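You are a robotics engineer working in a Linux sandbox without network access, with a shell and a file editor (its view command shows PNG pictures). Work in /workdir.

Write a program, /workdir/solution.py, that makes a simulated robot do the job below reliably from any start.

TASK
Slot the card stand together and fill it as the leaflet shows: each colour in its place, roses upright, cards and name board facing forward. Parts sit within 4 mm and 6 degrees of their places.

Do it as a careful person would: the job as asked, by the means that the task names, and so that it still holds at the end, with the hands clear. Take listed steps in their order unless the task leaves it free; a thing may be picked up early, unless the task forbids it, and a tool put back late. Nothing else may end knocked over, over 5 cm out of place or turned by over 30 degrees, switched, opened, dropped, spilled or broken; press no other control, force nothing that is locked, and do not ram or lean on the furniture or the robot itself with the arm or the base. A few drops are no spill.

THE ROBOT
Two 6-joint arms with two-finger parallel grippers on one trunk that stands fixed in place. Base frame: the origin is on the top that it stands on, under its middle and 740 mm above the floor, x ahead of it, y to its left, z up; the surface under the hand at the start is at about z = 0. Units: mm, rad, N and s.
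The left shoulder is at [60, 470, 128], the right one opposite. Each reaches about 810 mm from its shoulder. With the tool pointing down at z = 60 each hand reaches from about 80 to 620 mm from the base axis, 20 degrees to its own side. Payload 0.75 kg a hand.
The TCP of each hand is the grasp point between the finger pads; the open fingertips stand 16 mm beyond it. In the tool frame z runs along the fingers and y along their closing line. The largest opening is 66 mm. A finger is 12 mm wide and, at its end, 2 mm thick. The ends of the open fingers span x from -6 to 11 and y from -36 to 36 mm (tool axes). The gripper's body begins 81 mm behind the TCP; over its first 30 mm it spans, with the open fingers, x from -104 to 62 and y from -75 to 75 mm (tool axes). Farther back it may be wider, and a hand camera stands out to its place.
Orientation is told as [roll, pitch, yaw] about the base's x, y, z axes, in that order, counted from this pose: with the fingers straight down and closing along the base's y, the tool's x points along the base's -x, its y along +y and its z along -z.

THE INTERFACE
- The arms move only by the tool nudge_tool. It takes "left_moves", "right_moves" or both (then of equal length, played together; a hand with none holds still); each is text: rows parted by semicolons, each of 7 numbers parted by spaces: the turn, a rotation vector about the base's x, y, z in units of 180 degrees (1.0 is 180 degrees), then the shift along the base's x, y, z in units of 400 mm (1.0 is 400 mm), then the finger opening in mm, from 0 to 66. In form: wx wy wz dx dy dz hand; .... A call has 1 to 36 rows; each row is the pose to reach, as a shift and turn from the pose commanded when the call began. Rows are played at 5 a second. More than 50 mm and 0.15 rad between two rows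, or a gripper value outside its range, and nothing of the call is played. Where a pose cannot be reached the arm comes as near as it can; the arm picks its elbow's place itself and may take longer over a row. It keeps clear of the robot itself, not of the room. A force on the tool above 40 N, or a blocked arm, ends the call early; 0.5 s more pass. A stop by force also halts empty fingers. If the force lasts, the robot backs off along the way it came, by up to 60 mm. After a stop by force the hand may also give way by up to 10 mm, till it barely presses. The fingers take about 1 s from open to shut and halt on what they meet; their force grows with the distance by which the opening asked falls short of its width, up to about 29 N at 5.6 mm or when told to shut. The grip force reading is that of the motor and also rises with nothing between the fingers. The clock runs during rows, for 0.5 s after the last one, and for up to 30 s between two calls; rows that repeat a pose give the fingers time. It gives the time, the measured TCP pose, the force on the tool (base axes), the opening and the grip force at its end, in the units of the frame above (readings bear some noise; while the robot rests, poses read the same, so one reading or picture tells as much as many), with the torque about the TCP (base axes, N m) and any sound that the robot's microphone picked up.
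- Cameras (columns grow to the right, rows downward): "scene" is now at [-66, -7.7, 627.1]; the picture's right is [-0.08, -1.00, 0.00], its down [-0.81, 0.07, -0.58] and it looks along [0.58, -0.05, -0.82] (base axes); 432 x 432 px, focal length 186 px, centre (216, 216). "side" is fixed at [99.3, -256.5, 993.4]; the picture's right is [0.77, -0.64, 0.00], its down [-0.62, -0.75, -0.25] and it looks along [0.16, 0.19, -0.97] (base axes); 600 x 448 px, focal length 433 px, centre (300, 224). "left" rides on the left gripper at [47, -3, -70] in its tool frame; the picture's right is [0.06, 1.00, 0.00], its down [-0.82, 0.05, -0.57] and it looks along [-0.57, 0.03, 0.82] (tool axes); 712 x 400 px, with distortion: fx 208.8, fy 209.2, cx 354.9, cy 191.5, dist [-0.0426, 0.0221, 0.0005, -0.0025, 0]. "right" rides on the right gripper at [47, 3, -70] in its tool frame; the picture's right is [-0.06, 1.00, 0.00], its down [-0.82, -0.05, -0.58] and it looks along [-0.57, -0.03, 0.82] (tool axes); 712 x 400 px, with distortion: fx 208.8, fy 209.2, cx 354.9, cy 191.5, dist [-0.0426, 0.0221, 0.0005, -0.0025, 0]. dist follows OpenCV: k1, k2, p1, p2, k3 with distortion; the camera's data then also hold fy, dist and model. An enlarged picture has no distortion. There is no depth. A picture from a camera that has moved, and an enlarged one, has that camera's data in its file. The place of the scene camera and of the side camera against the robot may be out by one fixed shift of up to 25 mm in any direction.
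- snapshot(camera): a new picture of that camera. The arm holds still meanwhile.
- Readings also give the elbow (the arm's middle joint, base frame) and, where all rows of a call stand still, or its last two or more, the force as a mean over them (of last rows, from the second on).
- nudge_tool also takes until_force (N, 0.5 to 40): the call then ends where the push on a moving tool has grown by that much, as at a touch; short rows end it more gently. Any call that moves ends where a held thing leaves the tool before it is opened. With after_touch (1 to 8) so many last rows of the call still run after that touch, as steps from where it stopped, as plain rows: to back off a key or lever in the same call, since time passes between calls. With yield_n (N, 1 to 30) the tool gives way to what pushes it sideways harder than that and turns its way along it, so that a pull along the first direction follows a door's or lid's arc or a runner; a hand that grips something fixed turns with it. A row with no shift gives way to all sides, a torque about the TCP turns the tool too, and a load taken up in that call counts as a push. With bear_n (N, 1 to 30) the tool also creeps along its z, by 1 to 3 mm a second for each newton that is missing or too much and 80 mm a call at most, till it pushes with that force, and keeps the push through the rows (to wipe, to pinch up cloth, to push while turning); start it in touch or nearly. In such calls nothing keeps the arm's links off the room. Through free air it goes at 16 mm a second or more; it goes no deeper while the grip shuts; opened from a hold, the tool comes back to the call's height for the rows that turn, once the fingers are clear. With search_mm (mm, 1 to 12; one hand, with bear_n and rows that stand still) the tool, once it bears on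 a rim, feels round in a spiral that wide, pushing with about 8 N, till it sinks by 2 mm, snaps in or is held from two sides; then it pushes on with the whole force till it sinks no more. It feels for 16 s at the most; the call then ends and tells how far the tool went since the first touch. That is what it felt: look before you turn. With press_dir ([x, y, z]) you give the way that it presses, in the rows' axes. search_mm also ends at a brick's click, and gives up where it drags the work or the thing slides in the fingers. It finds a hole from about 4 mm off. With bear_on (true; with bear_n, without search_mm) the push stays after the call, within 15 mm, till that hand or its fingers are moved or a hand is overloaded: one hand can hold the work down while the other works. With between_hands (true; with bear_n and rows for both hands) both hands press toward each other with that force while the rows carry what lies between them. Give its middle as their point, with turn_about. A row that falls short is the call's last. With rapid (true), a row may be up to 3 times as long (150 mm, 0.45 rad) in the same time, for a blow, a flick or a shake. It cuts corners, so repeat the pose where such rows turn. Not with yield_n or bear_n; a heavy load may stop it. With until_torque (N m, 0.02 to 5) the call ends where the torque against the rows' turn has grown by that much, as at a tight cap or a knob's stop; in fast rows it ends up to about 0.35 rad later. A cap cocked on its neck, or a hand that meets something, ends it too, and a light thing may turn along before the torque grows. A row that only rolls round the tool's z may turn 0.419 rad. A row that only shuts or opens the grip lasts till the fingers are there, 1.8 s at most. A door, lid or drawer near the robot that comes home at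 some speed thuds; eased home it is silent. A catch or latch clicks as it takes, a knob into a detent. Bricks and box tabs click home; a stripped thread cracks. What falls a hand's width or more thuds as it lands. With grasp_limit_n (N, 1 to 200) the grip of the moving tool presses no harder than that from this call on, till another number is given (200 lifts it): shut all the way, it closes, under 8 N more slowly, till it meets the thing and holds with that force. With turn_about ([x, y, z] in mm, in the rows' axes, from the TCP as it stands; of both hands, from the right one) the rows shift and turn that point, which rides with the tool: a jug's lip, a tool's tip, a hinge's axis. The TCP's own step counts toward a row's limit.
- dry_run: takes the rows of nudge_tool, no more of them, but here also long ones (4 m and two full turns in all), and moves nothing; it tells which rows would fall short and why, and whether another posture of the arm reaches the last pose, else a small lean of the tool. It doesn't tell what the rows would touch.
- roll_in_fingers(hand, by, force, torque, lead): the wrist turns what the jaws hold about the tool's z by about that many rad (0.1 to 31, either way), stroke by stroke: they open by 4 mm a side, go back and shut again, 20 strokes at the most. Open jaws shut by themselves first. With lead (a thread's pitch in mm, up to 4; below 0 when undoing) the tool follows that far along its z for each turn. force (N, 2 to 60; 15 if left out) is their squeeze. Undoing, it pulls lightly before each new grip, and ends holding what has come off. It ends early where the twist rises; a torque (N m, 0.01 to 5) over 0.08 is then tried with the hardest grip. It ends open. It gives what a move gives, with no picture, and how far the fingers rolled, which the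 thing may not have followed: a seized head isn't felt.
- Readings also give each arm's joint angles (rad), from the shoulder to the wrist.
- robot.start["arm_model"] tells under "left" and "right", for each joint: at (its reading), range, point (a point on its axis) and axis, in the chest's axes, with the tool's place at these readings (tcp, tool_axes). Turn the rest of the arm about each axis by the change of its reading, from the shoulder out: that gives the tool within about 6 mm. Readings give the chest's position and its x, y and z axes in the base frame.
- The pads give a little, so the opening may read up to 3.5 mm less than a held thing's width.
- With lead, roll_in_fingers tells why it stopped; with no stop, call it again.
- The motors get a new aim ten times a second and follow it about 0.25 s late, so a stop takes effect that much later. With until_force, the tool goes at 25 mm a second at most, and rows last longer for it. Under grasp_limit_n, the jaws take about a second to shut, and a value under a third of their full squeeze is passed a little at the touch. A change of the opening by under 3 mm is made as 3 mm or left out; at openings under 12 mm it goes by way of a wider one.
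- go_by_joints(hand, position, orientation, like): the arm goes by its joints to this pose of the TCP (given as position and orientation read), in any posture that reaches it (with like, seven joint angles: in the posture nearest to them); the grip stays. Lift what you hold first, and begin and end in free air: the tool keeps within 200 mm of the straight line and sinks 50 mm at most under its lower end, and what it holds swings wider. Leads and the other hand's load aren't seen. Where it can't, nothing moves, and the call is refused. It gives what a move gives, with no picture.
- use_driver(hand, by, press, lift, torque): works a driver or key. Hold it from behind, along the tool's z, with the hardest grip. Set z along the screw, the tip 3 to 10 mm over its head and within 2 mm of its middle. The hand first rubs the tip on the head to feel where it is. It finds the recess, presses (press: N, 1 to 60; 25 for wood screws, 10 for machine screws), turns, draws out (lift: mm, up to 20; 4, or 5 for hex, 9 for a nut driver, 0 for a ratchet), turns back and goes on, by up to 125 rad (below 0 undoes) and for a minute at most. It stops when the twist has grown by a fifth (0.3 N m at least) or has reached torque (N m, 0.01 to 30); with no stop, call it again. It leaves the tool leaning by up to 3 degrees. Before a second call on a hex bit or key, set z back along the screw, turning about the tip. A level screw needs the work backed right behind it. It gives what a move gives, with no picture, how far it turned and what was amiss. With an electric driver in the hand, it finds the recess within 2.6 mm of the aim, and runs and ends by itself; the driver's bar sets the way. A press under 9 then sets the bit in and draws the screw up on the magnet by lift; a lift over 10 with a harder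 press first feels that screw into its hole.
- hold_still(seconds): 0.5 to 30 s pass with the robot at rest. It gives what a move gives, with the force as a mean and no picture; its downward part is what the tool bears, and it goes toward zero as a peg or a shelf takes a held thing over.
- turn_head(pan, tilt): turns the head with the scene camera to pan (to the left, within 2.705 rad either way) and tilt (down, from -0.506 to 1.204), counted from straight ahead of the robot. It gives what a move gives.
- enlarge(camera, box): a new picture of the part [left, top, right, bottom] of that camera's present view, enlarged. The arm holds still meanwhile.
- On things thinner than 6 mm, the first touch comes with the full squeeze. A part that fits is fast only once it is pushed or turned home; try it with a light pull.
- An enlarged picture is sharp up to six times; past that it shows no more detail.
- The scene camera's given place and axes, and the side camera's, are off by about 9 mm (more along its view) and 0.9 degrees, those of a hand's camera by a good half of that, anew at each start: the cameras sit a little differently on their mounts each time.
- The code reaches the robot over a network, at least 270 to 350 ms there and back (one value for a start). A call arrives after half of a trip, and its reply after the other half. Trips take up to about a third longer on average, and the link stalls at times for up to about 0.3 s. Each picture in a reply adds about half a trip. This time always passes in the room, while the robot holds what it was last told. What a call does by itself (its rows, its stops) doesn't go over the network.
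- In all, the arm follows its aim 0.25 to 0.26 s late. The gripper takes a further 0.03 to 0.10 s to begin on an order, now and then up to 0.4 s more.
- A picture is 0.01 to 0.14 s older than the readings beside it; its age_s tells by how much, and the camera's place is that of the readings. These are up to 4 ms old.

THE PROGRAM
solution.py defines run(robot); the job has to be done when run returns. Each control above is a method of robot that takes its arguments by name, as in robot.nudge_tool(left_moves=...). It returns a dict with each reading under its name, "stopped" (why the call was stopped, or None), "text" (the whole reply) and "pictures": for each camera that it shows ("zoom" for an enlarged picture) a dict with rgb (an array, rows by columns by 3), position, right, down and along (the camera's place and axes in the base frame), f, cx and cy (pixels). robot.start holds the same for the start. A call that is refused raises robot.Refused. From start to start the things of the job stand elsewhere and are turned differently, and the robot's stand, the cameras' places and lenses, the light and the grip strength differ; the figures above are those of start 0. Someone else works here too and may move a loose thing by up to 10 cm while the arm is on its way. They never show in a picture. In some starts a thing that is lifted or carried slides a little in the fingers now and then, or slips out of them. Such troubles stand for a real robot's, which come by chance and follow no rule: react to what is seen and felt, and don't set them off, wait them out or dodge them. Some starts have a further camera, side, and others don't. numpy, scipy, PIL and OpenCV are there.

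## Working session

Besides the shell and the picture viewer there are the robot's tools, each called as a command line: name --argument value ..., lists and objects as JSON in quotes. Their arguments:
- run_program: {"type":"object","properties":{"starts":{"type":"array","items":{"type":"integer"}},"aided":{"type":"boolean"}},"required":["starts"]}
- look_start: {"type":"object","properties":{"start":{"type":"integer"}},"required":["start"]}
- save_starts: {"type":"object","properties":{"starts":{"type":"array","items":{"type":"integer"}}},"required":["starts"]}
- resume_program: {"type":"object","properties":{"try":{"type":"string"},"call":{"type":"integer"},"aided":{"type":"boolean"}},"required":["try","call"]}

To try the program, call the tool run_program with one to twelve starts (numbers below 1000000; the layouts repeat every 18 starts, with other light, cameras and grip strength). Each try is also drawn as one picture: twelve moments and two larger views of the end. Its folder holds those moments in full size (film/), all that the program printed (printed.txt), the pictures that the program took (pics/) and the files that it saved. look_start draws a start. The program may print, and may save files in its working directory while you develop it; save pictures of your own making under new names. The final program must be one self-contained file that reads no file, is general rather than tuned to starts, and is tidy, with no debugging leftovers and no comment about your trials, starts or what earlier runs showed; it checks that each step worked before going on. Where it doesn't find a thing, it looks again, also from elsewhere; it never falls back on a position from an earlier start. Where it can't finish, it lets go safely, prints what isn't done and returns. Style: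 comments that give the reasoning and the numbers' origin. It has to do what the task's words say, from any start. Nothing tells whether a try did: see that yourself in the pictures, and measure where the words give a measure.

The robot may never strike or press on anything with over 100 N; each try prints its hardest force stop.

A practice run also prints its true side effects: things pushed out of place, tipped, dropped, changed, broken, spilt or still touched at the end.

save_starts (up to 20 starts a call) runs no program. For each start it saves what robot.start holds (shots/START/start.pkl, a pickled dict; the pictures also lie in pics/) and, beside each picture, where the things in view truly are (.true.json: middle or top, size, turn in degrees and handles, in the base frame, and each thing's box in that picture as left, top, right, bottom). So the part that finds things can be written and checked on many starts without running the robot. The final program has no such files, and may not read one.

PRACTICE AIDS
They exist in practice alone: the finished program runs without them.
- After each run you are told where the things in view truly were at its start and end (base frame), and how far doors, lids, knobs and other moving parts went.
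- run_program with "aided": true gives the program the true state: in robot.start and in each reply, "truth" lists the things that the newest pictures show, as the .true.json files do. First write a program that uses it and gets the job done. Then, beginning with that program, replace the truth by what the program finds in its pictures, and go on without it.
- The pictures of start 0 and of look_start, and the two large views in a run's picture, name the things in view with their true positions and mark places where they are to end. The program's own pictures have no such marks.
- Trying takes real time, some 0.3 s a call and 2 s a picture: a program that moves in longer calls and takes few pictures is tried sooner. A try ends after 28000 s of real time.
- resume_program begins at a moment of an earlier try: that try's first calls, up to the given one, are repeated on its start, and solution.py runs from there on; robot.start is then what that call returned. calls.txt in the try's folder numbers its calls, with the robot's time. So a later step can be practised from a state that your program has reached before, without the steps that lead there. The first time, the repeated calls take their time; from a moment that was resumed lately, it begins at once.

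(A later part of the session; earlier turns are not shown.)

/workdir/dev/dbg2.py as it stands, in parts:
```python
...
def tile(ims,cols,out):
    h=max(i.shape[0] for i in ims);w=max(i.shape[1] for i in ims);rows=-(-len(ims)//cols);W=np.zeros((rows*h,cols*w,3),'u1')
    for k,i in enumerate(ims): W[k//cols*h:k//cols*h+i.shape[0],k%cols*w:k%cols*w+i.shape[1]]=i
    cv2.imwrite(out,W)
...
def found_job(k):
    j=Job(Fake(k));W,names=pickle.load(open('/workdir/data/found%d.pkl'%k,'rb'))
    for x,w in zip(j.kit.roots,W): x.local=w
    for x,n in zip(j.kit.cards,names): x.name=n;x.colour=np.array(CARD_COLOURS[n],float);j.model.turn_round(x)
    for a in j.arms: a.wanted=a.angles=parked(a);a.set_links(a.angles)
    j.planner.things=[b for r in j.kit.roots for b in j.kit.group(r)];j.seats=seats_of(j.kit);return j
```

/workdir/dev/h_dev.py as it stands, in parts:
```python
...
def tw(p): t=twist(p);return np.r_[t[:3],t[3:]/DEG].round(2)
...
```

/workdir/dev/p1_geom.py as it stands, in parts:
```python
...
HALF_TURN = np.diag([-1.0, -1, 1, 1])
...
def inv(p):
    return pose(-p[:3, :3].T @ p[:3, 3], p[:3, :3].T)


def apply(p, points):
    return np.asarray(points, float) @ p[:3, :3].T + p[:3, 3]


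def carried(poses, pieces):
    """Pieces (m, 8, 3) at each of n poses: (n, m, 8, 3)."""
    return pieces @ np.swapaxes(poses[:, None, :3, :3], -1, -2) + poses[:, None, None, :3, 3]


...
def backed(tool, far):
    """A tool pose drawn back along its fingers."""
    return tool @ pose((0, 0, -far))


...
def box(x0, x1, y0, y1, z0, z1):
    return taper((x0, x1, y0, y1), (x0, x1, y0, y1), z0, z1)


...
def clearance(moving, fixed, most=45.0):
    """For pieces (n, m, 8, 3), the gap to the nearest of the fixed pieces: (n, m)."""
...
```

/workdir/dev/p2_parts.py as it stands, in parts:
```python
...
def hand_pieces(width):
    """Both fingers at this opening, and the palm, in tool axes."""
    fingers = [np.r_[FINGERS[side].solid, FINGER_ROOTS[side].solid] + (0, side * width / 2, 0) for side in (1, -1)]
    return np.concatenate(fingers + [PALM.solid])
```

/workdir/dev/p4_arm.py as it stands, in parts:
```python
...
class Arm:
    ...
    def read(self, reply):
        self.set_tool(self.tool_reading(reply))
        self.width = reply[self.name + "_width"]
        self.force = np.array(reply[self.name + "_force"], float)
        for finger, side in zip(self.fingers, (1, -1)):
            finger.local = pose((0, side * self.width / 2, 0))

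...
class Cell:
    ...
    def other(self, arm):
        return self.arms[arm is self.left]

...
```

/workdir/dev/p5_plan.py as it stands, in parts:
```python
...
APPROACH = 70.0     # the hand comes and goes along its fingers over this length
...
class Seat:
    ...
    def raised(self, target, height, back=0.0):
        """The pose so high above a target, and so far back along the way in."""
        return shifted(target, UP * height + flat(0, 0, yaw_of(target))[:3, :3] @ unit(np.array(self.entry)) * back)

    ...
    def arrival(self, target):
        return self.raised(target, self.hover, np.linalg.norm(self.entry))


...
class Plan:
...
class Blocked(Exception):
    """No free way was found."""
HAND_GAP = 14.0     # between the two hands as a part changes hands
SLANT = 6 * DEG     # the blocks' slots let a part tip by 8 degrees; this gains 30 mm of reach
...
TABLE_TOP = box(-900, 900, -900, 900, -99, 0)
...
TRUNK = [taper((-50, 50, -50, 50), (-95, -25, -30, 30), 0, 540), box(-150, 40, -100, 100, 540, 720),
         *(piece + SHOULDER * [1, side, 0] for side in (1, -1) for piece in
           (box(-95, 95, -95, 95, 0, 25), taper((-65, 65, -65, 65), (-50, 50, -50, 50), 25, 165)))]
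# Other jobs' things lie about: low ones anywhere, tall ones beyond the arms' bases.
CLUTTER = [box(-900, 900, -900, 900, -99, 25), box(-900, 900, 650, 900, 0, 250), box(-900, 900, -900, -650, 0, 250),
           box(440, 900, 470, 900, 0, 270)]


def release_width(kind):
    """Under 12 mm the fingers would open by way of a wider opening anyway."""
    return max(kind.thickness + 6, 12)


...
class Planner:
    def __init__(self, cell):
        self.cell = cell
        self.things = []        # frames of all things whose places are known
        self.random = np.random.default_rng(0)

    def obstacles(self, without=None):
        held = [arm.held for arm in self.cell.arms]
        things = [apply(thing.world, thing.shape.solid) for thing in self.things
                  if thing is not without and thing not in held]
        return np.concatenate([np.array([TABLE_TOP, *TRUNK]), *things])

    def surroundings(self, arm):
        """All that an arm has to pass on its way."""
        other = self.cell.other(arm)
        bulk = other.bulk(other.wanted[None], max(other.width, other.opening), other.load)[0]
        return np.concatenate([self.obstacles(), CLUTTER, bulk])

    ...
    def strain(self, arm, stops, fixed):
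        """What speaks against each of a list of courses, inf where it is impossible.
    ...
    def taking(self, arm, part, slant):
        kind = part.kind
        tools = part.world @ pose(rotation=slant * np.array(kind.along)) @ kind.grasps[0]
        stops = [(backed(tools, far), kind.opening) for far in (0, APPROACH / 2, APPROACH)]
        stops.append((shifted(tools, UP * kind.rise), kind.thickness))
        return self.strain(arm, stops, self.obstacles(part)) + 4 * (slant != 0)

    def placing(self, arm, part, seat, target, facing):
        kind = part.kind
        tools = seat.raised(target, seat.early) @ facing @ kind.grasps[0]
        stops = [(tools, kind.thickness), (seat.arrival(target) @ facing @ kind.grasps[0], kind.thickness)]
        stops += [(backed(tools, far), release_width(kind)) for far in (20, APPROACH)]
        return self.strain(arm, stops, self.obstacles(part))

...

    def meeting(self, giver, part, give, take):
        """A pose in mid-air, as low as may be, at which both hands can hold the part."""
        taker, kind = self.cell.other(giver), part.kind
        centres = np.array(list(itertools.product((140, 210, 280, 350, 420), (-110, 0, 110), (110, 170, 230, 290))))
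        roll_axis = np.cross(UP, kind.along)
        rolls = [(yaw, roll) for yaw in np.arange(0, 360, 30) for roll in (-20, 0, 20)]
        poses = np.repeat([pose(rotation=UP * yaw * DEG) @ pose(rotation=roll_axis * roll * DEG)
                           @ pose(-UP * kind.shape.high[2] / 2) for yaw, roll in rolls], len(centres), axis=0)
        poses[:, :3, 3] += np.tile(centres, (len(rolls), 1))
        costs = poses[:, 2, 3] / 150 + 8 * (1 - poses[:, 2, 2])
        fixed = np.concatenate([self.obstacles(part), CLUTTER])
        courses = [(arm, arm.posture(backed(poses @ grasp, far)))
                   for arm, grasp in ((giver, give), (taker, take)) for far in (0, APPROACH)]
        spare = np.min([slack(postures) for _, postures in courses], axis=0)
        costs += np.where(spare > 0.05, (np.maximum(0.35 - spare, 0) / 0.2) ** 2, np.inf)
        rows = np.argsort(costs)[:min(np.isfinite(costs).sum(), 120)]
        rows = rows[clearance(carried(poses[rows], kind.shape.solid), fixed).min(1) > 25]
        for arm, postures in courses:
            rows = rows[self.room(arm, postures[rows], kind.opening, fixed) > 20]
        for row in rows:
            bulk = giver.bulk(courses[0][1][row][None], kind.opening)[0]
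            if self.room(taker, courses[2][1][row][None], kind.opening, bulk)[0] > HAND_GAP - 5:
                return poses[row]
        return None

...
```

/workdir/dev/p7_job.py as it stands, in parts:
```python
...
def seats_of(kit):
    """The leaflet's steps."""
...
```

```bash
cd /workdir/dev; cat p7_job.py
```

```text
# ----------------------------------------------------------------------------
# The job
# ----------------------------------------------------------------------------

# The leaflet's steps 6 to 8, as seen from the front: the back row first, left before right.
CARD_ORDER = ("purple", "red", "blue", "green", "pink", "yellow")
# Where the panels' seats put the bottoms of the crosspieces: (y, z) in the frame of the base.
RAIL_AT, BOARD_AT = (54.4, 94), (-59, 20)
LEDGES_AT = {"front": (-36.2, 23), "middle": (-3.6, 53), "back": (29.0, 83)}
LEAN_PIVOT = pose((0, -13, 7))      # a leaning ledge rests on the front ends of its notches


def seats_of(kit):
    """The leaflet's steps."""
    panels = [Seat(f"{name} panel", kit.panels, [], pose((x, 0, PANEL_FOOT)), (13,), early=1.5)
              for name, x in (("left", -PANEL_X), ("right", PANEL_X))]
    # The rail passes the posts' tops, then its notches go over the seats. The panels give way
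    # backward at a touch and not forward, so it is better to aim too far back.
    rail = Seat("back rail", [kit.rail], panels, pose((0, *RAIL_AT)), (30, 14), bias=0.4)
    # A ledge comes in from the front until it touches the tall posts behind it, which line it
    # up with the posts in front; then its notches go over the seats.
    ledges = [Seat(f"{name} ledge", kit.ledges, panels, pose((0, *at)), (15, 7), bias=0.8, entry=(0, -12, 46))
              for name, at in LEDGES_AT.items()]
    # Upright, the finger behind the back ledge would not fit in front of the rail.
    ledges[2].lean, ledges[2].early, ledges[2].bias = 7 * DEG, 3.5, 0.3
    # The finger behind the board meets the front ledge if it goes all the way down.
    board = Seat("name board", [kit.board], panels, pose((0, *BOARD_AT)), (18, 6), early=2.5)
    places = [(ledge, x) for ledge in ledges[::-1] for x in (-CARD_X, CARD_X)]
    cards = [Seat(f"{colour} card", [card for card in kit.cards if card.name == colour], [ledge],
                  ledge.local @ pose((x, 0, LEDGE.high[2] - CARD_DEPTH)), (CARD_DEPTH,), early=4)
             for colour, (ledge, x) in zip(CARD_ORDER, places)]
    return [*panels, rail, *ledges, board, *cards]


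class Failed(Exception):
    """A step did not work out."""


class Job:
    def __init__(self, robot):
        self.cell = Cell(robot)
        self.model, self.arms = self.cell.model, self.cell.arms
        self.kit = Finder(self.cell)
        self.base = self.kit.base
        self.planner = Planner(self.cell)
        self.prints = dict.fromkeys([*self.kit.cards, self.kit.board], 0.0)
        self.seats = []

    # ---- getting about and looking ----

    def go(self, arm, goal):
        """Travel to a posture; the other arm makes way if it has to."""
        try:
            path = self.planner.route(arm, goal)
        except Blocked:
            other = self.cell.other(arm)
            self.cell.travel(other, self.planner.route(other, parked(other)))
            path = self.planner.route(arm, goal)
        self.cell.travel(arm, path)

    def park(self):
        for arm in self.arms:
            self.go(arm, parked(arm))

    def fit(self, views, bodies, tag=''):
        quality = self.model.fit(views, bodies)
        for view in views:  #DEV
            n = draw(self.model, view, bodies, tag + '_' + view.camera.name)  #DEV
        say(' fit', n, tag, ' '.join('%s %.2f/%d' % (b.name[:6], *q) for b, q in quality.items() if q[1] > 0))  #DEV
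        return quality

    # ---- the survey ----

    def survey(self):
        """Find everything with the scene camera, then learn each arm's errors with its own camera."""
        self.park()
        # Six overlapping tiles enlarge the workplace about 2.5 times.
        tiles = [box(*xs, *ys, 0, 40) for xs in ((-80, 320), (260, 680)) for ys in ((-620, -150), (-230, 230), (150, 560))]
        views = [self.cell.picture(self.cell.scene, tile) for tile in tiles]
        missing = self.kit.roots
        for _ in range(2):
            missing = [root for root in missing if not self.kit.locate(root, views)]
        if missing:
            raise Failed("not found: " + ", ".join(root.name for root in missing))
        self.planner.things = [body for root in self.kit.roots for body in self.kit.group(root)]
        self.read_prints(views)
        for arm in self.arms:
            self.calibrate(arm)

    def read_prints(self, views):
        for part in self.prints:
            self.prints[part] += sum(self.kit.read_print(view, part) for view in views)

    def calibrate(self, arm):
        near = self.kit.cards if arm is self.cell.left else [*self.kit.ledges, self.kit.board]
        bodies = [body for body in self.planner.things if body is not self.kit.leaflet]
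        for things, elevation in ((near, 15), (near, 55), ([self.base], 35)):
            points = np.concatenate([thing.corners for thing in things])
            centre = points.mean(0)
            # Until its errors are known, the hand may be 30 mm from where it is read.
            postures = self.planner.viewpoints(arm, centre, (300, 380), 45)
            heading = unit((centre - arm.shoulder[:3, 3]) * [1, 1, 0])
            wish = np.sin(elevation * DEG) * heading - np.cos(elevation * DEG) * UP
            tools = arm.chain(postures)[-1]
            self.go(arm, postures[(tools[:, :3, 2] @ wish - 0.3 * abs(postures[:, 5])).argmax()])
            self.fit([self.cell.picture(arm.camera)], arm.fingers, 'fingers')
            views = [self.cell.picture(arm.camera), self.cell.picture(arm.camera, points)]
            self.fit(views, bodies + arm.fingers, 'cal')
            self.read_prints(views)
        say(arm.name, arm.zero_errors / DEG, tw(inv(arm.shoulder) @ arm.mount.local), tw(inv(arm.lens) @ arm.camera.local))  #DEV
        self.go(arm, parked(arm))

    # ---- planning ----

    def place_of(self, seat):
        """Where a seat truly is: its supports have some play."""
        nominal = self.base.world @ seat.local
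        if not seat.supports:
            return nominal
        feet = seat.parts[0].kind.feet
        moves = np.array([apply(inv(nominal) @ support.part.world @ inv(support.local) @ seat.local, foot) - foot
                          for support, foot in zip(itertools.cycle(seat.supports), feet)])
        return nominal @ flat(*moves[:, :2].mean(0), (moves[1, 1] - moves[0, 1]) / np.ptp(feet[:, 0]))

    def target(self, seat):
        """The pose that a part is aimed at."""
        return self.place_of(seat) @ LEAN_PIVOT @ pose((0, seat.bias, 0), (seat.lean, 0, 0)) @ inv(LEAN_PIVOT)

    def choose(self, seat):
        used = [other.part for other in self.seats]
        return self.planner.choose(seat, self.target(seat), [part for part in seat.parts if part not in used])

    def rehearse(self):
        """What speaks against building the stand on the base as it now counts."""
        state, total = self.model.state(), 0.0
        for seat in self.seats:
            try:
                plan = self.choose(seat)
                total, seat.part = total + plan.cost, plan.part
                say('  plan', seat.name, describe(plan))  #DEV
            except Blocked:
                say('  plan', seat.name, 'BLOCKED')  #DEV
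                used = [other.part for other in self.seats]
                total, seat.part = total + 100, next(part for part in seat.parts if part not in used)
            seat.part.parent, seat.part.local = self.base, seat.local
        for seat in self.seats:
            seat.part = None
        self.model.restore(state)
        return total

    def choose_front(self):
        """The base is the same from both sides. The front that faces the robot is the easier to see."""
        costs = []
        for _ in range(2):
            costs.append(self.rehearse() - 4 * self.base.world[:3, 1] @ unit(self.base.world[:3, 3]))
            self.model.turn_round(self.base)
        say('fronts', costs)  #DEV
        if costs[1] < costs[0]:
            self.model.turn_round(self.base)

    # ---- taking ----

    def loosen_grip(self, arm, sigma):
        """Allow for the held part having moved between the pads; sigma is in tool axes."""
        self.model.loosen(arm.held, sigma, inv(arm.held.local) @ pose(TIP))

    def near(self, part):
        """The bodies that show where a part is: itself, what it rests on, and their neighbours."""
        bodies = [body for body in self.planner.things if body is not self.kit.leaflet]
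        return [body for body in bodies if np.linalg.norm((body.world - part.world)[:3, 3]) < 160]

    def grasp(self, arm, part, grasp, slant=0.0):
        """Close a hand on a part, wherever that is: at rest or in the other hand."""
        cell, kind = self.cell, part.kind

        def goal():
            return part.world @ pose(rotation=slant * np.array(kind.along)) @ grasp

        arm.opening = kind.opening
        self.go(arm, arm.posture(backed(goal(), APPROACH)))
        quality = self.fit([cell.picture(arm.camera), cell.picture(arm.camera, part.corners)], self.near(part), 'pre')
        if quality[part][0] < 0.6:
            raise Failed(f"the {part.name} is not where it was")
        cell.line(arm, backed(goal(), DIP))
        arm.learn_sag(0.7)
        tips = TIP + np.outer((-20, 20), (1, 0, 0))
        for _ in range(3):
            cell.settle(arm, [backed(goal(), far) for far in (DIP, 0, -DIP)], tips, 1.2)
            self.fit([cell.picture(arm.camera, part.corners)], self.near(part), 'at')
            say(' grasp miss', tw(pose(-TIP) @ inv(goal()) @ arm.hand.world @ pose(TIP)))  #DEV
            if np.linalg.norm(apply(goal(), tips) - apply(arm.hand.world, tips), axis=1).max() < 2.8:
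                break
        cell.grip(arm, 0)
        say(' width', arm.width)  #DEV
        if abs(arm.width - kind.thickness + 0.5) > 2:
            raise Failed(f"the fingers did not close on the {part.name}")
        # The pads centre and square the part; where it lies along them stays as it was seen.
        off = twist(pose(-TIP) @ inv(arm.hand.world) @ goal() @ pose(TIP)) * [1, 0, 1, 0, 1, 0]
        local = pose(TIP) @ pose(off[:3], off[3:]) @ pose(-TIP) @ inv(grasp)
        self.model.reset(part, arm.hand, local, spread(0, 0))
        arm.held = part
        self.loosen_grip(arm, spread((1, 0.4, 1), (1, 1.5, 0.7)))

    def let_go(self, arm, kind):
        arm.held = None
        self.cell.grip(arm, release_width(kind))
        self.cell.line(arm, backed(arm.chain(arm.wanted)[-1], APPROACH), 8)

    def fetch(self, plan):
        """Take the part, pass it on if the plan says so, and give the arm that then holds it."""
        arm, part = plan.arm, plan.part
        self.grasp(arm, part, plan.grasp, plan.slant)
        self.cell.slide(arm, UP * part.kind.rise, 8)
        self.fit([self.cell.picture(arm.camera, part.corners)], [part], 'held')
        say(' in hand', tw(pose(-TIP) @ part.local @ plan.grasp @ pose(TIP)), arm.width)  #DEV
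        if plan.regrasp is not None:
            giver, arm = arm, self.cell.other(arm)
            self.go(giver, giver.posture(plan.meeting @ plan.grasp))
            self.loosen_grip(giver, spread((2, 0.1, 2), (0.2, 2, 0.2)))
            self.grasp(arm, part, plan.regrasp)
            self.let_go(giver, part.kind)
        if plan.turned:
            self.model.turn_round(part)
        return arm

    # ---- placing ----

    def misses(self, seat, part):
        """How far the part's feet are from where they belong: two rows of x, y, z in the seat's axes."""
        feet = part.kind.feet
        return apply(inv(self.place_of(seat)), apply(part.world, feet) - apply(self.target(seat), feet)
                     + self.place_of(seat)[:3, 3])

    def watch(self, arm, seat, points):
        """Bring the other hand's camera to where it best tells whether the part is lined up."""
        model, observer, part = self.model, self.cell.other(arm), arm.held
        stand, state = self.kit.group(self.base), model.state()
        target = self.target(seat)
        tools = np.array([target, seat.arrival(target)]) @ inv(part.local)
        course = arm.posture(np.r_[tools, backed(tools[:1], APPROACH)])
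        postures = self.planner.viewpoints(observer, points.mean(0), (190, 260), 22,
                                           arm.bulk(course, part.kind.opening, arm.load))
        arm.set_links(arm.posture(seat.raised(target, seat.hover) @ inv(part.local)))
        self.loosen_grip(arm, spread(2, 2))
        for camera in (arm.camera, self.cell.scene):
            model.covariance = model.foreseen(self.cell.lenses[camera].zoomed(points), [part, *stand], 3)
        rows = model.motion(seat.supports[0].part if seat.supports else self.base, part)
        feet = np.concatenate([np.c_[np.eye(3), np.cross(foot, np.eye(3))] for foot in part.kind.feet]) @ rows
        costs = []
        for angles in postures[self.planner.random.permutation(len(postures))[:40]]:
            observer.set_links(angles)
            left = model.foreseen(self.cell.lenses[observer.camera].zoomed(points), [part, *stand], 1.5)
            costs.append((np.sqrt(np.trace(feet @ left @ feet.T)), len(costs), angles))
        model.restore(state)
        say(' watch', len(postures), np.round([cost[0] for cost in sorted(costs)[::6]], 2))  #DEV
        for _, _, angles in sorted(costs)[:5]:
            try:
                observer.opening = WIDEST
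                self.cell.travel(observer, self.planner.route(observer, angles))
                return [observer.camera]
            except Blocked:
                continue
        return []

    def look(self, cameras, points, part, tag=''):
        """Fit a part and the stand. Where the part matches poorly it may have slid in the fingers."""
        views = [self.cell.picture(camera, points) for camera in cameras]
        bodies = [part, *(body for body in self.kit.group(self.base) if body is not part)]
        before = self.model.state()
        quality = self.fit(views, bodies, tag)
        for arm in self.arms:
            if arm.held is part and quality[part][0] < 0.8:
                kept = self.model.state()
                self.model.restore(before)
                self.loosen_grip(arm, spread((5, 0.1, 5), (0.5, 6, 0.3)))
                other = self.fit(views, bodies, tag + ' loose')
                if other[part][0] > quality[part][0] + 0.04:
                    quality = other
                else:
                    self.model.restore(kept)
        return quality

    def place(self, arm, seat):
        cell, part, kind = self.cell, arm.held, arm.held.kind
        points = np.concatenate([apply(seat.raised(self.target(seat), height), kind.shape.corners)
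                                 for height in (0, seat.hover)])
        points[:, 2] = np.minimum(points[:, 2], self.target(seat)[2, 3] + seat.hover + 35)
        drift = np.zeros((2, 2))    # how far each foot has been seen to stray on the way down

        def line_up(back, tolerance):
            aim = flat(*-drift.mean(0), (kind.feet[1] @ [[0, -1], [1, 0], [0, 0]]) @ (drift[1] - drift[0])
                       / (2 * kind.feet[1] @ kind.feet[1]))
            target = self.target(seat) @ aim
            poses = [seat.raised(target, *at) for at in ((seat.hover, back + DIP), (seat.hover, back), (seat.gates[-1],))]
            cell.settle(arm, poses @ inv(part.local), apply(part.local, kind.feet), tolerance)

        def look(tag):
            self.loosen_grip(arm, spread((0.7, 0.1, 1), (0.3, 1, 0.2)))
            self.model.loosen(self.base, spread((0.5, 0.5, 0), (0, 0, 0.3)))
            for support in seat.supports:
                self.model.loosen(support.part, spread((0.2, 0.3, 0.2), 0.2))
            quality = self.look(cameras, points, part, tag)
            say('  misses', self.misses(seat, part).ravel(), 'tilt', tw(inv(self.target(seat)) @ part.world)[3:], 'in hand', tw(pose(-TIP) @ part.local @ inv(first) @ pose(TIP)),  #DEV
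                'base', tw(self.base.world)[[0, 1, 5]], 'F', arm.force, arm.width)  #DEV
            return quality

        def lower(height):
            cell.slide(arm, UP * (height - self.misses(seat, part)[:, 2].mean()), 4, may_turn=False)

        def passed(gate):
            return self.misses(seat, part)[:, 2].max() < gate - 1.2

        first = part.local  #DEV
        self.go(arm, arm.posture(seat.arrival(self.target(seat)) @ inv(part.local)))
        cameras = [*self.watch(arm, seat, points), arm.camera, cell.scene]
        self.loosen_grip(arm, spread((2, 0.1, 2), (0.2, 2, 0.2)))
        self.model.loosen(self.base, spread((1, 1, 0), (0, 0, 0.5)))
        look('above')
        line_up(9, 2)
        for attempt in range(10):
            look('near')
            line_up(0, 0.5)
            start = self.misses(seat, part)[:, :2]
            say('  start', self.misses(seat, part).ravel())  #DEV
            for gate in seat.gates:
                lower(max(gate - 4, seat.early))
                if not passed(gate):
                    say('  push', self.misses(seat, part).ravel())  #DEV
                    cell.slide(arm, -3 * UP, may_turn=False)
                look('gate%d' % gate)
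                if not passed(gate):
                    say(' CAUGHT', seat.name, gate)  #DEV
                    drift += 0.7 * np.clip(self.misses(seat, part)[:, :2] - start - drift, -1.5, 1.5)
                    cell.slide(arm, UP * (seat.hover - self.misses(seat, part)[:, 2].mean() + 5), 5)
                    cell.line(arm, seat.raised(self.target(seat), seat.hover, 12) @ inv(part.local))
                    break
            else:
                break
        else:
            raise Failed(f"the {seat.name} would not go in")
        if self.misses(seat, part)[:, 2].mean() > seat.early + 1:
            lower(seat.early)
        say('  end', self.misses(seat, part).ravel())  #DEV
        self.let_go(arm, kind)
        self.model.reset(part, self.base, inv(self.base.world) @ self.place_of(seat), spread((1, 1, 2), (3, 1.5, 1)))
        self.model.loosen(self.base, spread((1, 1, 0), (0, 0, 0.5)))
        for support in seat.supports:
            self.model.loosen(support.part, spread((0.3, 0.5, 0.5), 0.5))
        quality = self.look(cameras, points, part, 'done')
        say('PLACED', seat.name, 'attempts', attempt + 1, tw(inv(seat.local) @ part.local), quality[part])  #DEV
        print(seat.name, attempt + 1, tw(inv(seat.local) @ part.local).round(1), flush=True)  #DEV
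        seat.part = part

    def fill(self, seat):
        plan = self.choose(seat)
        say('=====', seat.name, describe(plan), time.process_time())  #DEV
        self.place(self.fetch(plan), seat)

    def prepare(self):
        self.survey()
        say(self.prints.values())  #DEV
        for part, sure in self.prints.items():
            if sure < 0:
                self.model.turn_round(part)
        self.seats = seats_of(self.kit)
        self.choose_front()

    def work(self):
        if not self.seats:
            self.prepare()
        for seat in self.seats:
            if seat.part is None:
                checkpoint(self, seat.name)  #DEV
                self.fill(seat)
        self.park()


def run(robot):
    Job(robot).work()
```

```bash
cd /workdir/dev; cat h_dev.py dbg2.py mk.sh run.sh; cat t13.py; cat /tmp/st.py
```

```text
# ---- dev helpers
import pickle,time,os,sys
np.set_printoptions(suppress=True,linewidth=250,precision=2)
LOG=open('log.txt','w')
def say(*a): print(*a,file=LOG,flush=True)
def tw(p): t=twist(p);return np.r_[t[:3],t[3:]/DEG].round(2)
def dg(t): return np.r_[t[:3],t[3:]/DEG].round(2)
COUNT=[0]
def draw(model,view,bodies,tag=''):
    im=view.rgb[...,::-1].copy();im=(255*(im/255.)**.8).astype('u1')
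    s=model.samples(view,bodies,spacing=8,most=16) if bodies else []
    if len(s):
        p,q=edge_candidates(view,s,5);o,m=nearest(p,q,np.zeros(len(s)),1.0)
        for u,k in zip(s.pixel,m): cv2.circle(im,tuple((u*8).round().astype(int)),7,(0,255,0) if k>.2 else (0,0,255),-1,cv2.LINE_AA,3)
    os.makedirs('fit',exist_ok=True);COUNT[0]+=1;cv2.imwrite('fit/%03d_%s.jpg'%(COUNT[0],tag.replace(' ','_')),im,[cv2.IMWRITE_JPEG_QUALITY,88]);return COUNT[0]
def scene_from_truth(m,truth):
    fl=spread([1,1,0],[0,0,.7]);B={};th={}
    for t in truth: th.setdefault(t['name'],[]).append(t)
    F=lambda t,z=0:flat(t['centre'][0],t['centre'][1],t['yaw']*DEG,z)
    def add(n,par,loc,sh,col,sg): B[n]=m.add((Part if isinstance(sh,Kind) else Frame)(n,par,loc,sh,col),sg);return B[n]
    b=F(th['card stand base'][0])
    if -b[:2,1]@[-.7,1]<0: b=b@flat(0,0,np.pi)
    add('base',None,b,BASE,DARK_WOOD,fl)
    ps=th['stepped side panel'];c=np.mean([p['centre'] for p in ps],0)
    pb=add('pb',None,flat(c[0],c[1],ps[0]['yaw']*DEG),PANEL_BLOCK,DARK_WOOD,fl)
    kit={'panels':[add('panel%d'%k,pb,pose((x,0,5)),PANEL_KIND,PALE_WOOD,spread([.4,1,0],[0,.3,.3])) for k,x in enumerate((22,-22))]}
    kit['ledges']=[add('ledge%d'%k,None,F(t),LEDGE_KIND,PALE_WOOD,fl) for k,t in enumerate(th['card ledge'])]
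    c=np.mean([th['name board'][0]['centre'],th['back rail'][0]['centre']],0)
    bb=add('bb',None,flat(c[0],c[1],th['name board'][0]['yaw']*DEG),BOARD_BLOCK,DARK_WOOD,fl)
    kit['board']=[add('board',bb,pose((0,-21,5)),BOARD_KIND,TEAL,spread([1,.4,0],[.5,0,.3]))]
    kit['rail']=[add('rail',bb,pose((0,21,5)),RAIL_KIND,PALE_WOOD,spread([1,.4,0],[.5,0,.3]))]
    cs=th['greeting card'];yw=cs[0]['yaw']*DEG;c=np.mean([p['centre'] for p in cs],0)
    cb=add('cb',None,flat(c[0],c[1],yw)@pose((0,-.8,0)),CARD_BLOCK,DARK_WOOD,fl)
    for (x,y),c in zip([(x,y) for y in(-60,0,60) for x in(-54,54)],['purple','blue','red','pink','yellow','green']):
        kit[c]=[add(c,cb,pose((x,y,5)),CARD_KIND,CARD_COLOURS[c],spread([1,.5,0],[3,0,.3]))]
    return B,kit
def describe(p):
    def d(g):
        al=np.array(p.part.kind.along);tip=apply(g,TIP);return '%d/%d/%d'%(round(tip@al),round(tip[2]),round(np.degrees(np.arcsin(-g[:3,2]@al))))
    return '%s %.1f %s'%(p.arm.name[0],p.cost,d(p.grasp))+('s' if p.slant else '')+('' if p.regrasp is None else '>'+d(p.regrasp)+'@'+str(p.meeting[:3,3].astype(int)))
class Counted:
    def __init__(s,robot,n=0): s.robot,s.n,s.start=robot,n,robot.start;s.t=0
    def __getattr__(s,name):
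        f=getattr(s.robot,name)
        if name=='Refused': return f
        def g(**k):
            s.n+=1;r=f(**k);s.t=r.get('time',s.t)
            if 'ound' in r.get('text','') and 'sound' in r: say('SOUND',r['sound'])
            for line in r.get('text','').split('\n'):
                if any(w in line for w in('thud','click','crack','sound','heard','microphone')): say('HEARD',line[:200])
            return r
        return g
def _names(): return {id(v):k for k,v in globals().items() if isinstance(v,(type,Shape,Kind))and getattr(v,'__module__',None)==Shape.__module__}
def checkpoint(job,tag):
    names=_names();robot=job.cell.robot
    class P(pickle.Pickler):
        def persistent_id(s,o): return 'ROBOT' if o is robot else names.get(id(o))
    os.makedirs('state',exist_ok=True);P(open('state/%03d_%s.pkl'%(robot.n,tag.replace(' ','_')),'wb')).dump((job,COUNT[0]))
    say('CHECKPOINT',robot.n,tag,'t',robot.t,'wall',int(time.time()-T0))
def unpickle(path,robot=None):
    class U(pickle.Unpickler):
        def persistent_load(s,k): return robot if k=='ROBOT' else globals()[k]
    job,COUNT[0]=U(open(path,'rb')).load();return job
T0=time.time();RESUME=None
def run(robot):
    import traceback
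    try:
        if RESUME: unpickle(RESUME,Counted(robot,int(os.path.basename(RESUME).split('_')[0]))).work()
        else: Job(Counted(robot)).work()
    except Exception as e:
        say(traceback.format_exc());print('CRASH',repr(e)[:200])
    say('END wall',int(time.time()-T0))
def load(k):
    s=pickle.load(open('/workdir/shots/%d/start.pkl'%k,'rb'));th={}
    for f in glob.glob('/workdir/shots/%d/pics/*.true.json'%k):
        j=json.load(open(f));j=j if isinstance(j,list) else j['things']
        for t in j: th[t['name'],tuple(t['centre'])]=t
    s['truth']=list(th.values());return s
class Fake:
    def __init__(s,k): s.start=load(k)
def tile(ims,cols,out):
    h=max(i.shape[0] for i in ims);w=max(i.shape[1] for i in ims);rows=-(-len(ims)//cols);W=np.zeros((rows*h,cols*w,3),'u1')
    for k,i in enumerate(ims): W[k//cols*h:k//cols*h+i.shape[0],k%cols*w:k%cols*w+i.shape[1]]=i
    cv2.imwrite(out,W)
import glob,json
def survey(k):
    out,tr,w=pickle.load(open('/workdir/data/survey%d.pkl'%k,'rb'));th={}
    for t in (tr or [])+sum([o[1] or [] for o in out],[]): th[t['name'],tuple(t['centre'])]=t
    return [o[0] for o in out],list(th.values())
_load=load
def load(k):
    s=_load(k);s['truth']=survey(k)[1];return s

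def leaf_truth(k):
    for f in glob.glob('/workdir/shots/%d/pics/*.true.json'%k):
        for t in json.load(open(f))['things']:
            if t['name']=='card stand leaflet': return flat(t['centre'][0],t['centre'][1],t['yaw']*DEG)@pose((0,-96.5,0))
def found_job(k):
    j=Job(Fake(k));W,names=pickle.load(open('/workdir/data/found%d.pkl'%k,'rb'))
    for x,w in zip(j.kit.roots,W): x.local=w
    for x,n in zip(j.kit.cards,names): x.name=n;x.colour=np.array(CARD_COLOURS[n],float);j.model.turn_round(x)
    for a in j.arms: a.wanted=a.angles=parked(a);a.set_links(a.angles)
    j.planner.things=[b for r in j.kit.roots for b in j.kit.group(r)];j.seats=seats_of(j.kit);return j
#!/bin/bash
cd /workdir; cat dev/p[0-9]_*.py dev/h_dev.py "$@" > solution.py; python3 -m py_compile solution.py
mkdir -p bak; cp solution.py bak/solution_$(date +%d_%H%M).py
#!/bin/bash
# usage: dev/run.sh script.py args  -> runs script with all parts prepended (cwd /tmp/w)
s=$(realpath $1); shift; cd /workdir; mkdir -p /tmp/w
cat dev/p[0-9]_*.py dev/h_dev.py dev/dbg2.py $s > /tmp/_t_$$.py; cd /tmp/w; OMP_NUM_THREADS=1 OPENBLAS_NUM_THREADS=1 python3 /tmp/_t_$$.py "$@"; rm /tmp/_t_$$.py
import io
for k in map(int,sys.argv[1:]):
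    LOG=io.StringIO();j=found_job(k);t0=time.process_time();y0=yaw_of(j.base.world);j.choose_front();L=LOG.getvalue().split('\n');i=int(np.cos(yaw_of(j.base.world)-y0)<0)
    print(k,'%.0fs'%(time.process_time()-t0),'front',(-j.base.world[:2,1]).round(1),np.round(eval(L[26][7:].replace('np.float64','')),1),' | '.join(l[7:] for l in L[13*i:13*i+13] if 'BLOCK' in l or float(l.split()[4])>2.5))
import re,sys,glob,numpy as np
np.set_printoptions(suppress=True,linewidth=200,precision=1)
for d in sys.argv[1:]:
    L=open(d+'/log.txt').read().split('=====')
    for sec in L[1:]:
        ls=sec.split('\n');v=lambda l:np.array(re.findall(r'\[([^\]]*)\]',l)[0].split(),float)
        out=[];prev=''
        for l in ls:
            if l.startswith('  start'): out.append('S%s'%v(l)[[0,1,3,4]])
            if l.startswith('  push'): out.append('P')
            if l.startswith('  misses') and 'gate' in prev: out.append('%s'%v(l))
            if 'CAUGHT' in l: out.append('C')
            if l.startswith('  end'): out.append('E%s'%v(l)[[2,5]])
            if l.startswith(' fit'): prev=l
        print(d[-2:],ls[0][:14],'dips',sec.count('dip across'),re.sub(r' +',' ',' '.join(out)))
```

```bash
cd /workdir; ls shots | tr '\n' ' '; ls runs | tail -8; ls shots/7/pics; cat > /tmp/a.py <<'E'
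ims=[]
for k in (7,3,10,16,13,1):
    f=glob.glob('/workdir/shots/%d/pics/*scene.png'%k)[0]
    ims.append(cv2.resize(cv2.imread(f)[60:400],None,fx=1.25,fy=1.25))
tile(ims,3,'/tmp/v.png')
for k in range(18):
    j=found_job(k);c=np.concatenate([t.corners for t in j.planner.things]);far=c[c[:,0]>400,1]
    c2=np.concatenate([t.corners for t in j.planner.things if t is not j.kit.leaflet])
    print(k,far.min().round(),far.max().round(),c2.min(0).round(),c2.max(0).round(),tw(j.kit.leaflet.world)[[0,1,5]])
E
dev/run.sh /tmp/a.py
```

```text
0 1 10 11 12 13 14 15 16 17 2 3 4 5 6 7 8 9 015_start4
016_start4
017_start0
017_start14
017_start3
017_start4
017_start5
017_start7
000_left.json
000_left.png
000_left.true.json
000_right.json
000_right.png
000_right.true.json
000_scene.json
000_scene.png
000_scene.true.json
000_side.json
000_side.png
000_side.true.json
0 -383.0 256.0 [  67. -461.   -0.] [622. 348. 123.] [ 534.65 -146.75  -94.11]
1 -430.0 233.0 [ 177. -430.   -0.] [593. 297. 123.] [ 551.9  -209.64  -90.96]
2 -467.0 216.0 [ -70. -467.   -0.] [468. 308. 123.] [ 503.27 -180.92  -89.43]
3 -397.0 287.0 [  80. -376.   -0.] [648. 317. 123.] [ 536.2  -182.11  -91.9 ]
4 -463.0 316.0 [  88. -412.   -0.] [561. 411. 123.] [ 521.93 -254.21  -84.61]
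5 -509.0 194.0 [ 123. -487.   -0.] [613. 297. 123.] [ 532.12 -289.27  -94.21]
6 -400.0 344.0 [  61. -435.   -0.] [602. 410. 123.] [ 544.88 -173.48  -85.65]
7 -289.0 438.0 [  91. -300.   -0.] [567. 496. 123.] [534.59 -79.5  -86.56]
8 -381.0 286.0 [  73. -427.   -0.] [582. 313. 123.] [ 529.09 -172.58  -82.8 ]
9 -375.0 288.0 [ 105. -382.   -0.] [601. 383. 123.] [ 552.22 -131.4   -90.45]
10 -413.0 241.0 [  -6. -457.   -0.] [539. 315. 123.] [ 490.3  -188.28  -90.34]
11 -402.0 351.0 [ 100. -402.   -0.] [445. 389. 123.] [ 484.54 -172.04  -90.22]
12 -402.0 307.0 [  -5. -403.   -0.] [587. 377. 123.] [ 506.9  -124.35  -89.26]
13 -350.0 355.0 [ -29. -350.   -0.] [590. 462. 123.] [484.62 -56.22 -92.07]
14 -259.0 440.0 [  50. -312.   -0.] [537. 490. 123.] [502.06  -0.2  -89.21]
15 -484.0 197.0 [ 137. -588.   -0.] [502. 285. 123.] [ 538.61 -233.86  -95.25]
16 -427.0 350.0 [ 102. -427.   -0.] [536. 388. 123.] [ 527.07 -192.4   -87.49]
17 -496.0 298.0 [   8. -415.   -0.] [508. 337. 123.] [ 504.91 -285.64  -88.15]
```

View /tmp/v.png

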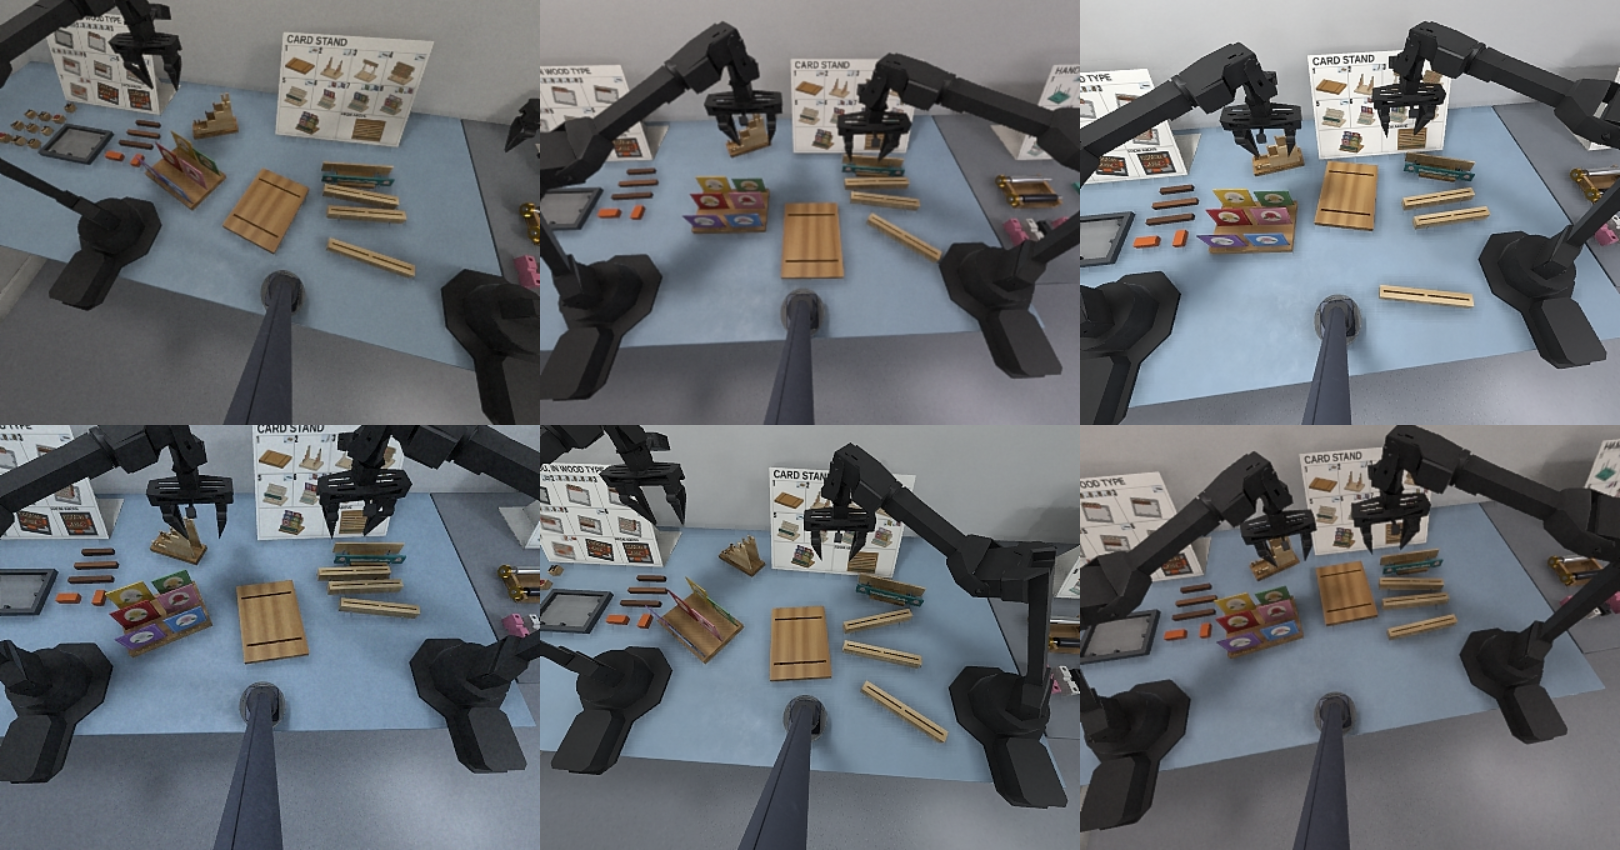

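```bash
cd /workdir; grep -h dict_values runs/017_*/log.txt | sed 's/np.float64//g; s/\(\.[0-9]\)[0-9]*/\1/g'; grep -h "fit [0-9]* pre" runs/017_start{0,3,4}/log.txt | cut -c1-220 | tail -24; tail -5 runs/017_start0/calls.txt | cut -c1-200; ls runs/017_start0 runs/017_start0/state
```

```text
dict_values([(-3.7), (-2.9), (-1.4), (-3.8), (-2.4), (-1.0), (5.9)])
dict_values([(-1.3), (-2.2), (-0.4), (-2.6), (-1.1), (-0.3), (4.3)])
dict_values([(-3.8), (-3.3), (-1.5), (-3.9), (-2.7), (-1.0), (6.1)])
dict_values([(-3.2), (-2.6), (-1.2), (-2.9), (-2.2), (-0.5), (5.2)])
dict_values([(-2.3), (-2.5), (-1.7), (-2.2), (-2.2), (-1.3), (4.7)])
dict_values([(-2.0), (-2.4), (-0.3), (-2.3), (-1.5), (-0.3), (4.0)])
 fit 158 pre board  0.50/57 name b 0.18/35
 fit 20 pre panel  0.85/25 panel 0.69/117 panel 0.87/113
 fit 57 pre panel  0.96/42 panel 0.87/118
 fit 82 pre board  0.97/41 name b 1.00/8 back r 1.00/38 ledge 0.94/41
 fit 104 pre ledge 1.00/56 ledge 0.98/55
 fit 126 pre board  0.97/41 name b 0.76/18 ledge 1.00/39 ledge 0.99/58
 fit 145 pre board  0.99/41 name b 0.96/26 ledge 1.00/55
 fit 164 pre board  0.99/53 name b 1.00/35
 fit 183 pre card b 0.89/35 yellow 0.84/8 red 0.98/12 purple 0.94/25
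 fit 199 pre card b 0.96/52 pink 0.92/16 yellow 1.00/24 red 0.95/29
 fit 203 pre red 0.76/28
 fit 218 pre card b 0.96/57 green 0.96/15 pink 0.98/24 blue 0.76/22 name b 1.00/4 ledge 1.00/7
 fit 234 pre card b 0.95/49 green 0.45/15 pink 0.87/20 yellow 0.79/14
 fit 20 pre panel  0.85/27 panel 0.92/148 panel 0.88/123
 fit 45 pre green 0.07/4 yellow 0.81/21 panel  0.93/47 panel 0.81/110
 fit 70 pre board  0.98/29 name b 1.00/22 back r 1.00/14 ledge 0.97/56
 fit 92 pre board  0.86/56 name b 0.96/38 ledge 0.99/58 ledge 0.97/44
 fit 111 pre name b 1.00/15 ledge 1.00/80
 fit 130 pre ledge 1.00/80
 fit 149 pre board  1.00/61 name b 1.00/14
 fit 168 pre card b 0.98/59 pink 0.85/3 blue 1.00/8 yellow 0.98/16 red 0.99/30 purple 1.00/18
 fit 184 pre card b 0.96/74 green 0.92/3 pink 0.92/19 blue 0.87/1 yellow 0.90/20 red 0.89/36
 fit 206 pre card b 0.98/54 green 0.95/16 pink 0.99/30 blue 0.61/24
 fit 222 pre card b 0.99/47 green 0.51/27 pink 0.96/25 yellow 1.00/5 panel  1.00/62
278 489.6 s nudge_tool
279 494.4 s nudge_tool
280 495.7 s nudge_tool
281 496.0 s enlarge
282 496.5 s enlarge
runs/017_start0:
calls.txt
film
film.png
fit
log.txt
pics
printed.txt
solution.py
state

runs/017_start0/state:
038_left_panel.pkl
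088_right_panel.pkl
118_back_rail.pkl
156_front_ledge.pkl
198_middle_ledge.pkl
237_back_ledge.pkl
277_name_board.pkl
```

```bash
cd /workdir/dev; cp -r /workdir/dev /workdir/bak/dev_1200; python3 - <<'E'
import re
def sub(f,a,b,n=1):
    s=open(f).read();assert s.count(a)>=1,(f,a);assert n!=1 or s.count(a)==1,(f,a,s.count(a));open(f,'w').write(s.replace(a,b))
# ---- planner
f='p5_plan.py'
sub(f,'''# Other jobs' things lie about: low ones anywhere, tall ones beyond the arms' bases.
CLUTTER = [box(-900, 900, -900, 900, -99, 25), box(-900, 900, 650, 900, 0, 250), box(-900, 900, -900, -650, 0, 250),
           box(440, 900, 470, 900, 0, 270)]
''','''LOW_CLUTTER = box(-900, 900, -900, 900, -99, 25)    # other jobs' small things lie about
''')
sub(f,'''        self.things = []        # frames of all things whose places are known
''','''        self.things = []        # frames of all things whose places are known
        self.neighbours = []    # room that is left to other jobs' leaflets
''')
sub(f,'''    def obstacles(self, without=None):
        held = [arm.held for arm in self.cell.arms]
        things = [apply(thing.world, thing.shape.solid) for thing in self.things
                  if thing is not without and thing not in held]
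        return np.concatenate([np.array([TABLE_TOP, *TRUNK]), *things])
''','''    def mark_neighbours(self):
        """Other leaflets stand in line with this job's, 200 mm or more to the side of its things."""
        corners = np.concatenate([thing.corners for thing in self.things])
        far = corners[corners[:, 0] > 350, 1]
        self.neighbours = [box(440, 900, far.max() + 150, 900, 0, 270), box(440, 900, -900, far.min() - 150, 0, 270)]

    def obstacles(self, without=None):
        held = [arm.held for arm in self.cell.arms]
        things = [apply(thing.world, thing.shape.solid) for thing in self.things
                  if thing is not without and thing not in held]
        return np.concatenate([np.array([TABLE_TOP, *TRUNK, *self.neighbours]), *things])
''')
sub(f,"[self.obstacles(), CLUTTER, bulk]","[self.obstacles(), [LOW_CLUTTER], bulk]")
sub(f,"[self.obstacles(part), CLUTTER]","[self.obstacles(part), [LOW_CLUTTER]]")
s=open(f).read()
a=s.index("    def placing(");b=s.index("    def meeting(")
s=s[:a]+'''    def placing(self, arm, part, grasps, seat, target):
        """The strain for each grasp: one row, and a second where the part may go in back to front."""
        kind, rows = part.kind, []
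        for facing in (np.eye(4), HALF_TURN)[:1 + kind.either_way]:
            tools = seat.raised(target, seat.early) @ facing @ grasps
            stops = [(tools, kind.thickness), (seat.arrival(target) @ facing @ grasps, kind.thickness)]
            stops += [(backed(tools, far), release_width(kind)) for far in (20, APPROACH)]
            rows.append(self.strain(arm, stops, self.obstacles(part)))
        return np.array(rows)

    def choose(self, seat, target, parts):
        """The best way to bring one of the parts to a seat: with one hand if that is possible."""
        kind = parts[0].kind
        tools, poor = kind.grasps
        places = {arm: self.placing(arm, parts[0], tools, seat, target) for arm in self.cell.arms}
        holder = next((arm for arm in self.cell.arms if arm.held), None)
        if holder:
            grasps = inv(holder.held.local)[None]
            options = [(holder, holder.held, 0, grasps, np.zeros(1), self.placing(holder, holder.held, grasps, seat, target))]
        else:
            options = [(arm, part, slant, tools, self.taking(arm, part, slant) + poor, places[arm])
                       for arm in self.cell.arms for part in parts for slant in (0, SLANT, -SLANT)]
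        plans = []
        for arm, part, slant, grasps, take, place in options:
            facing, index = np.unravel_index((take + place).argmin(), place.shape)
            plans.append(Plan((take + place).min(), part, arm, grasps[index], slant, facing == 1))
        best = min(plans, key=lambda plan: plan.cost)
        for arm, part, slant, grasps, take, _ in options:
            if best.cost > 6:
                place = places[self.cell.other(arm)]
                for cost, give, second in self.pairs(kind, grasps, take, place.min(0) + poor, best.cost - 3):
                    meeting = self.meeting(arm, part, grasps[give], tools[second])
                    if meeting is not None:
                        best = Plan(cost + 3, part, arm, grasps[give], slant, place[:, second].argmin() == 1,
                                    tools[second], meeting)
                        break
        if np.isinf(best.cost):
            raise Blocked("no grasp reaches both the part and its place")
        return best

    @staticmethod
    def pairs(kind, grasps, give, take, most):
        """Pairs of grasps that leave room for both hands at once, the best first."""
        hand = hand_pieces(kind.opening)
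        found = []
        for first in np.argsort(give)[:40]:
            seconds = np.flatnonzero(give[first] + take < most)
            if len(seconds):
                free = clearance(carried(kind.grasps[0][seconds], hand), apply(grasps[first], hand), HAND_GAP + 1).min(1)
                found += [(give[first] + take[second], first, second) for second in seconds[free > HAND_GAP]]
        return sorted(found)[:25]

'''+s[b:]
open(f,'w').write(s)
sub('dbg2.py',"j.seats=seats_of(j.kit);return j","j.planner.mark_neighbours();j.seats=seats_of(j.kit);return j")
E
sed -i 's/^        self.planner.things = \[body for root in self.kit.roots for body in self.kit.group(root)\]$/&\n        self.planner.mark_neighbours()/' p7_job.py
(./run.sh t13.py 0 1 2 3 4 5 6 7 8 > /tmp/o1 2>&1 &  ./run.sh t13.py 9 10 11 12 13 14 15 16 17 > /tmp/o2 2>&1; wait); cat /tmp/o1 /tmp/o2 | cut -c1-260
```

```text
0 6s front [0.5 0.8] [12.8 14.9] right panel l 5.0 20/62/-20s
1 7s front [-0.  1.] [223.6  12.2] red card r 2.9 17/81/50
2 9s front [-0.1  1. ] [121.2   9.2] 
3 8s front [0. 1.] [13.1 11.7] red card l 5.5 17/77/20>-34/81/-30@[420   0  65]
4 7s front [-1.  -0.3] [14.2  2.8] 
5 8s front [-1.  0.] [26.7 19.8] right panel l 9.6 20/62/-30s>52/85/20@[ 280 -110   51] | green card l 2.7 -34/77/-30 | yellow card l 4.3 -17/77/-20>34/77/30@[280 110  65]
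6 8s front [-0.2 -1. ] [11.   6.7] 
7 7s front [-0.3 -1. ] [25.2 10.7] back ledge r 8.6 -20/21/-40>45/21/0@[210   0  95]
8 9s front [-0.1  1. ] [15.4 13.1] purple card r 2.8 17/81/50 | red card l 5.6 17/77/20>-34/81/-30@[350 110  65]
9 5s front [0.1 1. ] [ 8.1 14.3] 
10 7s front [0.2 1. ] [  9.8 117.7] 
11 7s front [ 0.4 -0.9] [8.2 8.5] 
12 8s front [0.3 1. ] [6.2 6.7] 
13 8s front [ 0.1 -1. ] [5.2 6.3] 
14 9s front [ 0.1 -1. ] [ 14.2 116.2] back rail r 4.5 20/26/20>-20/26/-30@[ 280 -110   90] | back ledge l 8.1 45/21/0s
15 9s front [0.2 1. ] [13.3 16.5] red card l 5.2 17/77/20>-34/81/-30@[420   0  65]
16 8s front [ 0.1 -1. ] [10.8 17. ] 
17 7s front [-0.2 -1. ] [6.9 6.6] 
```

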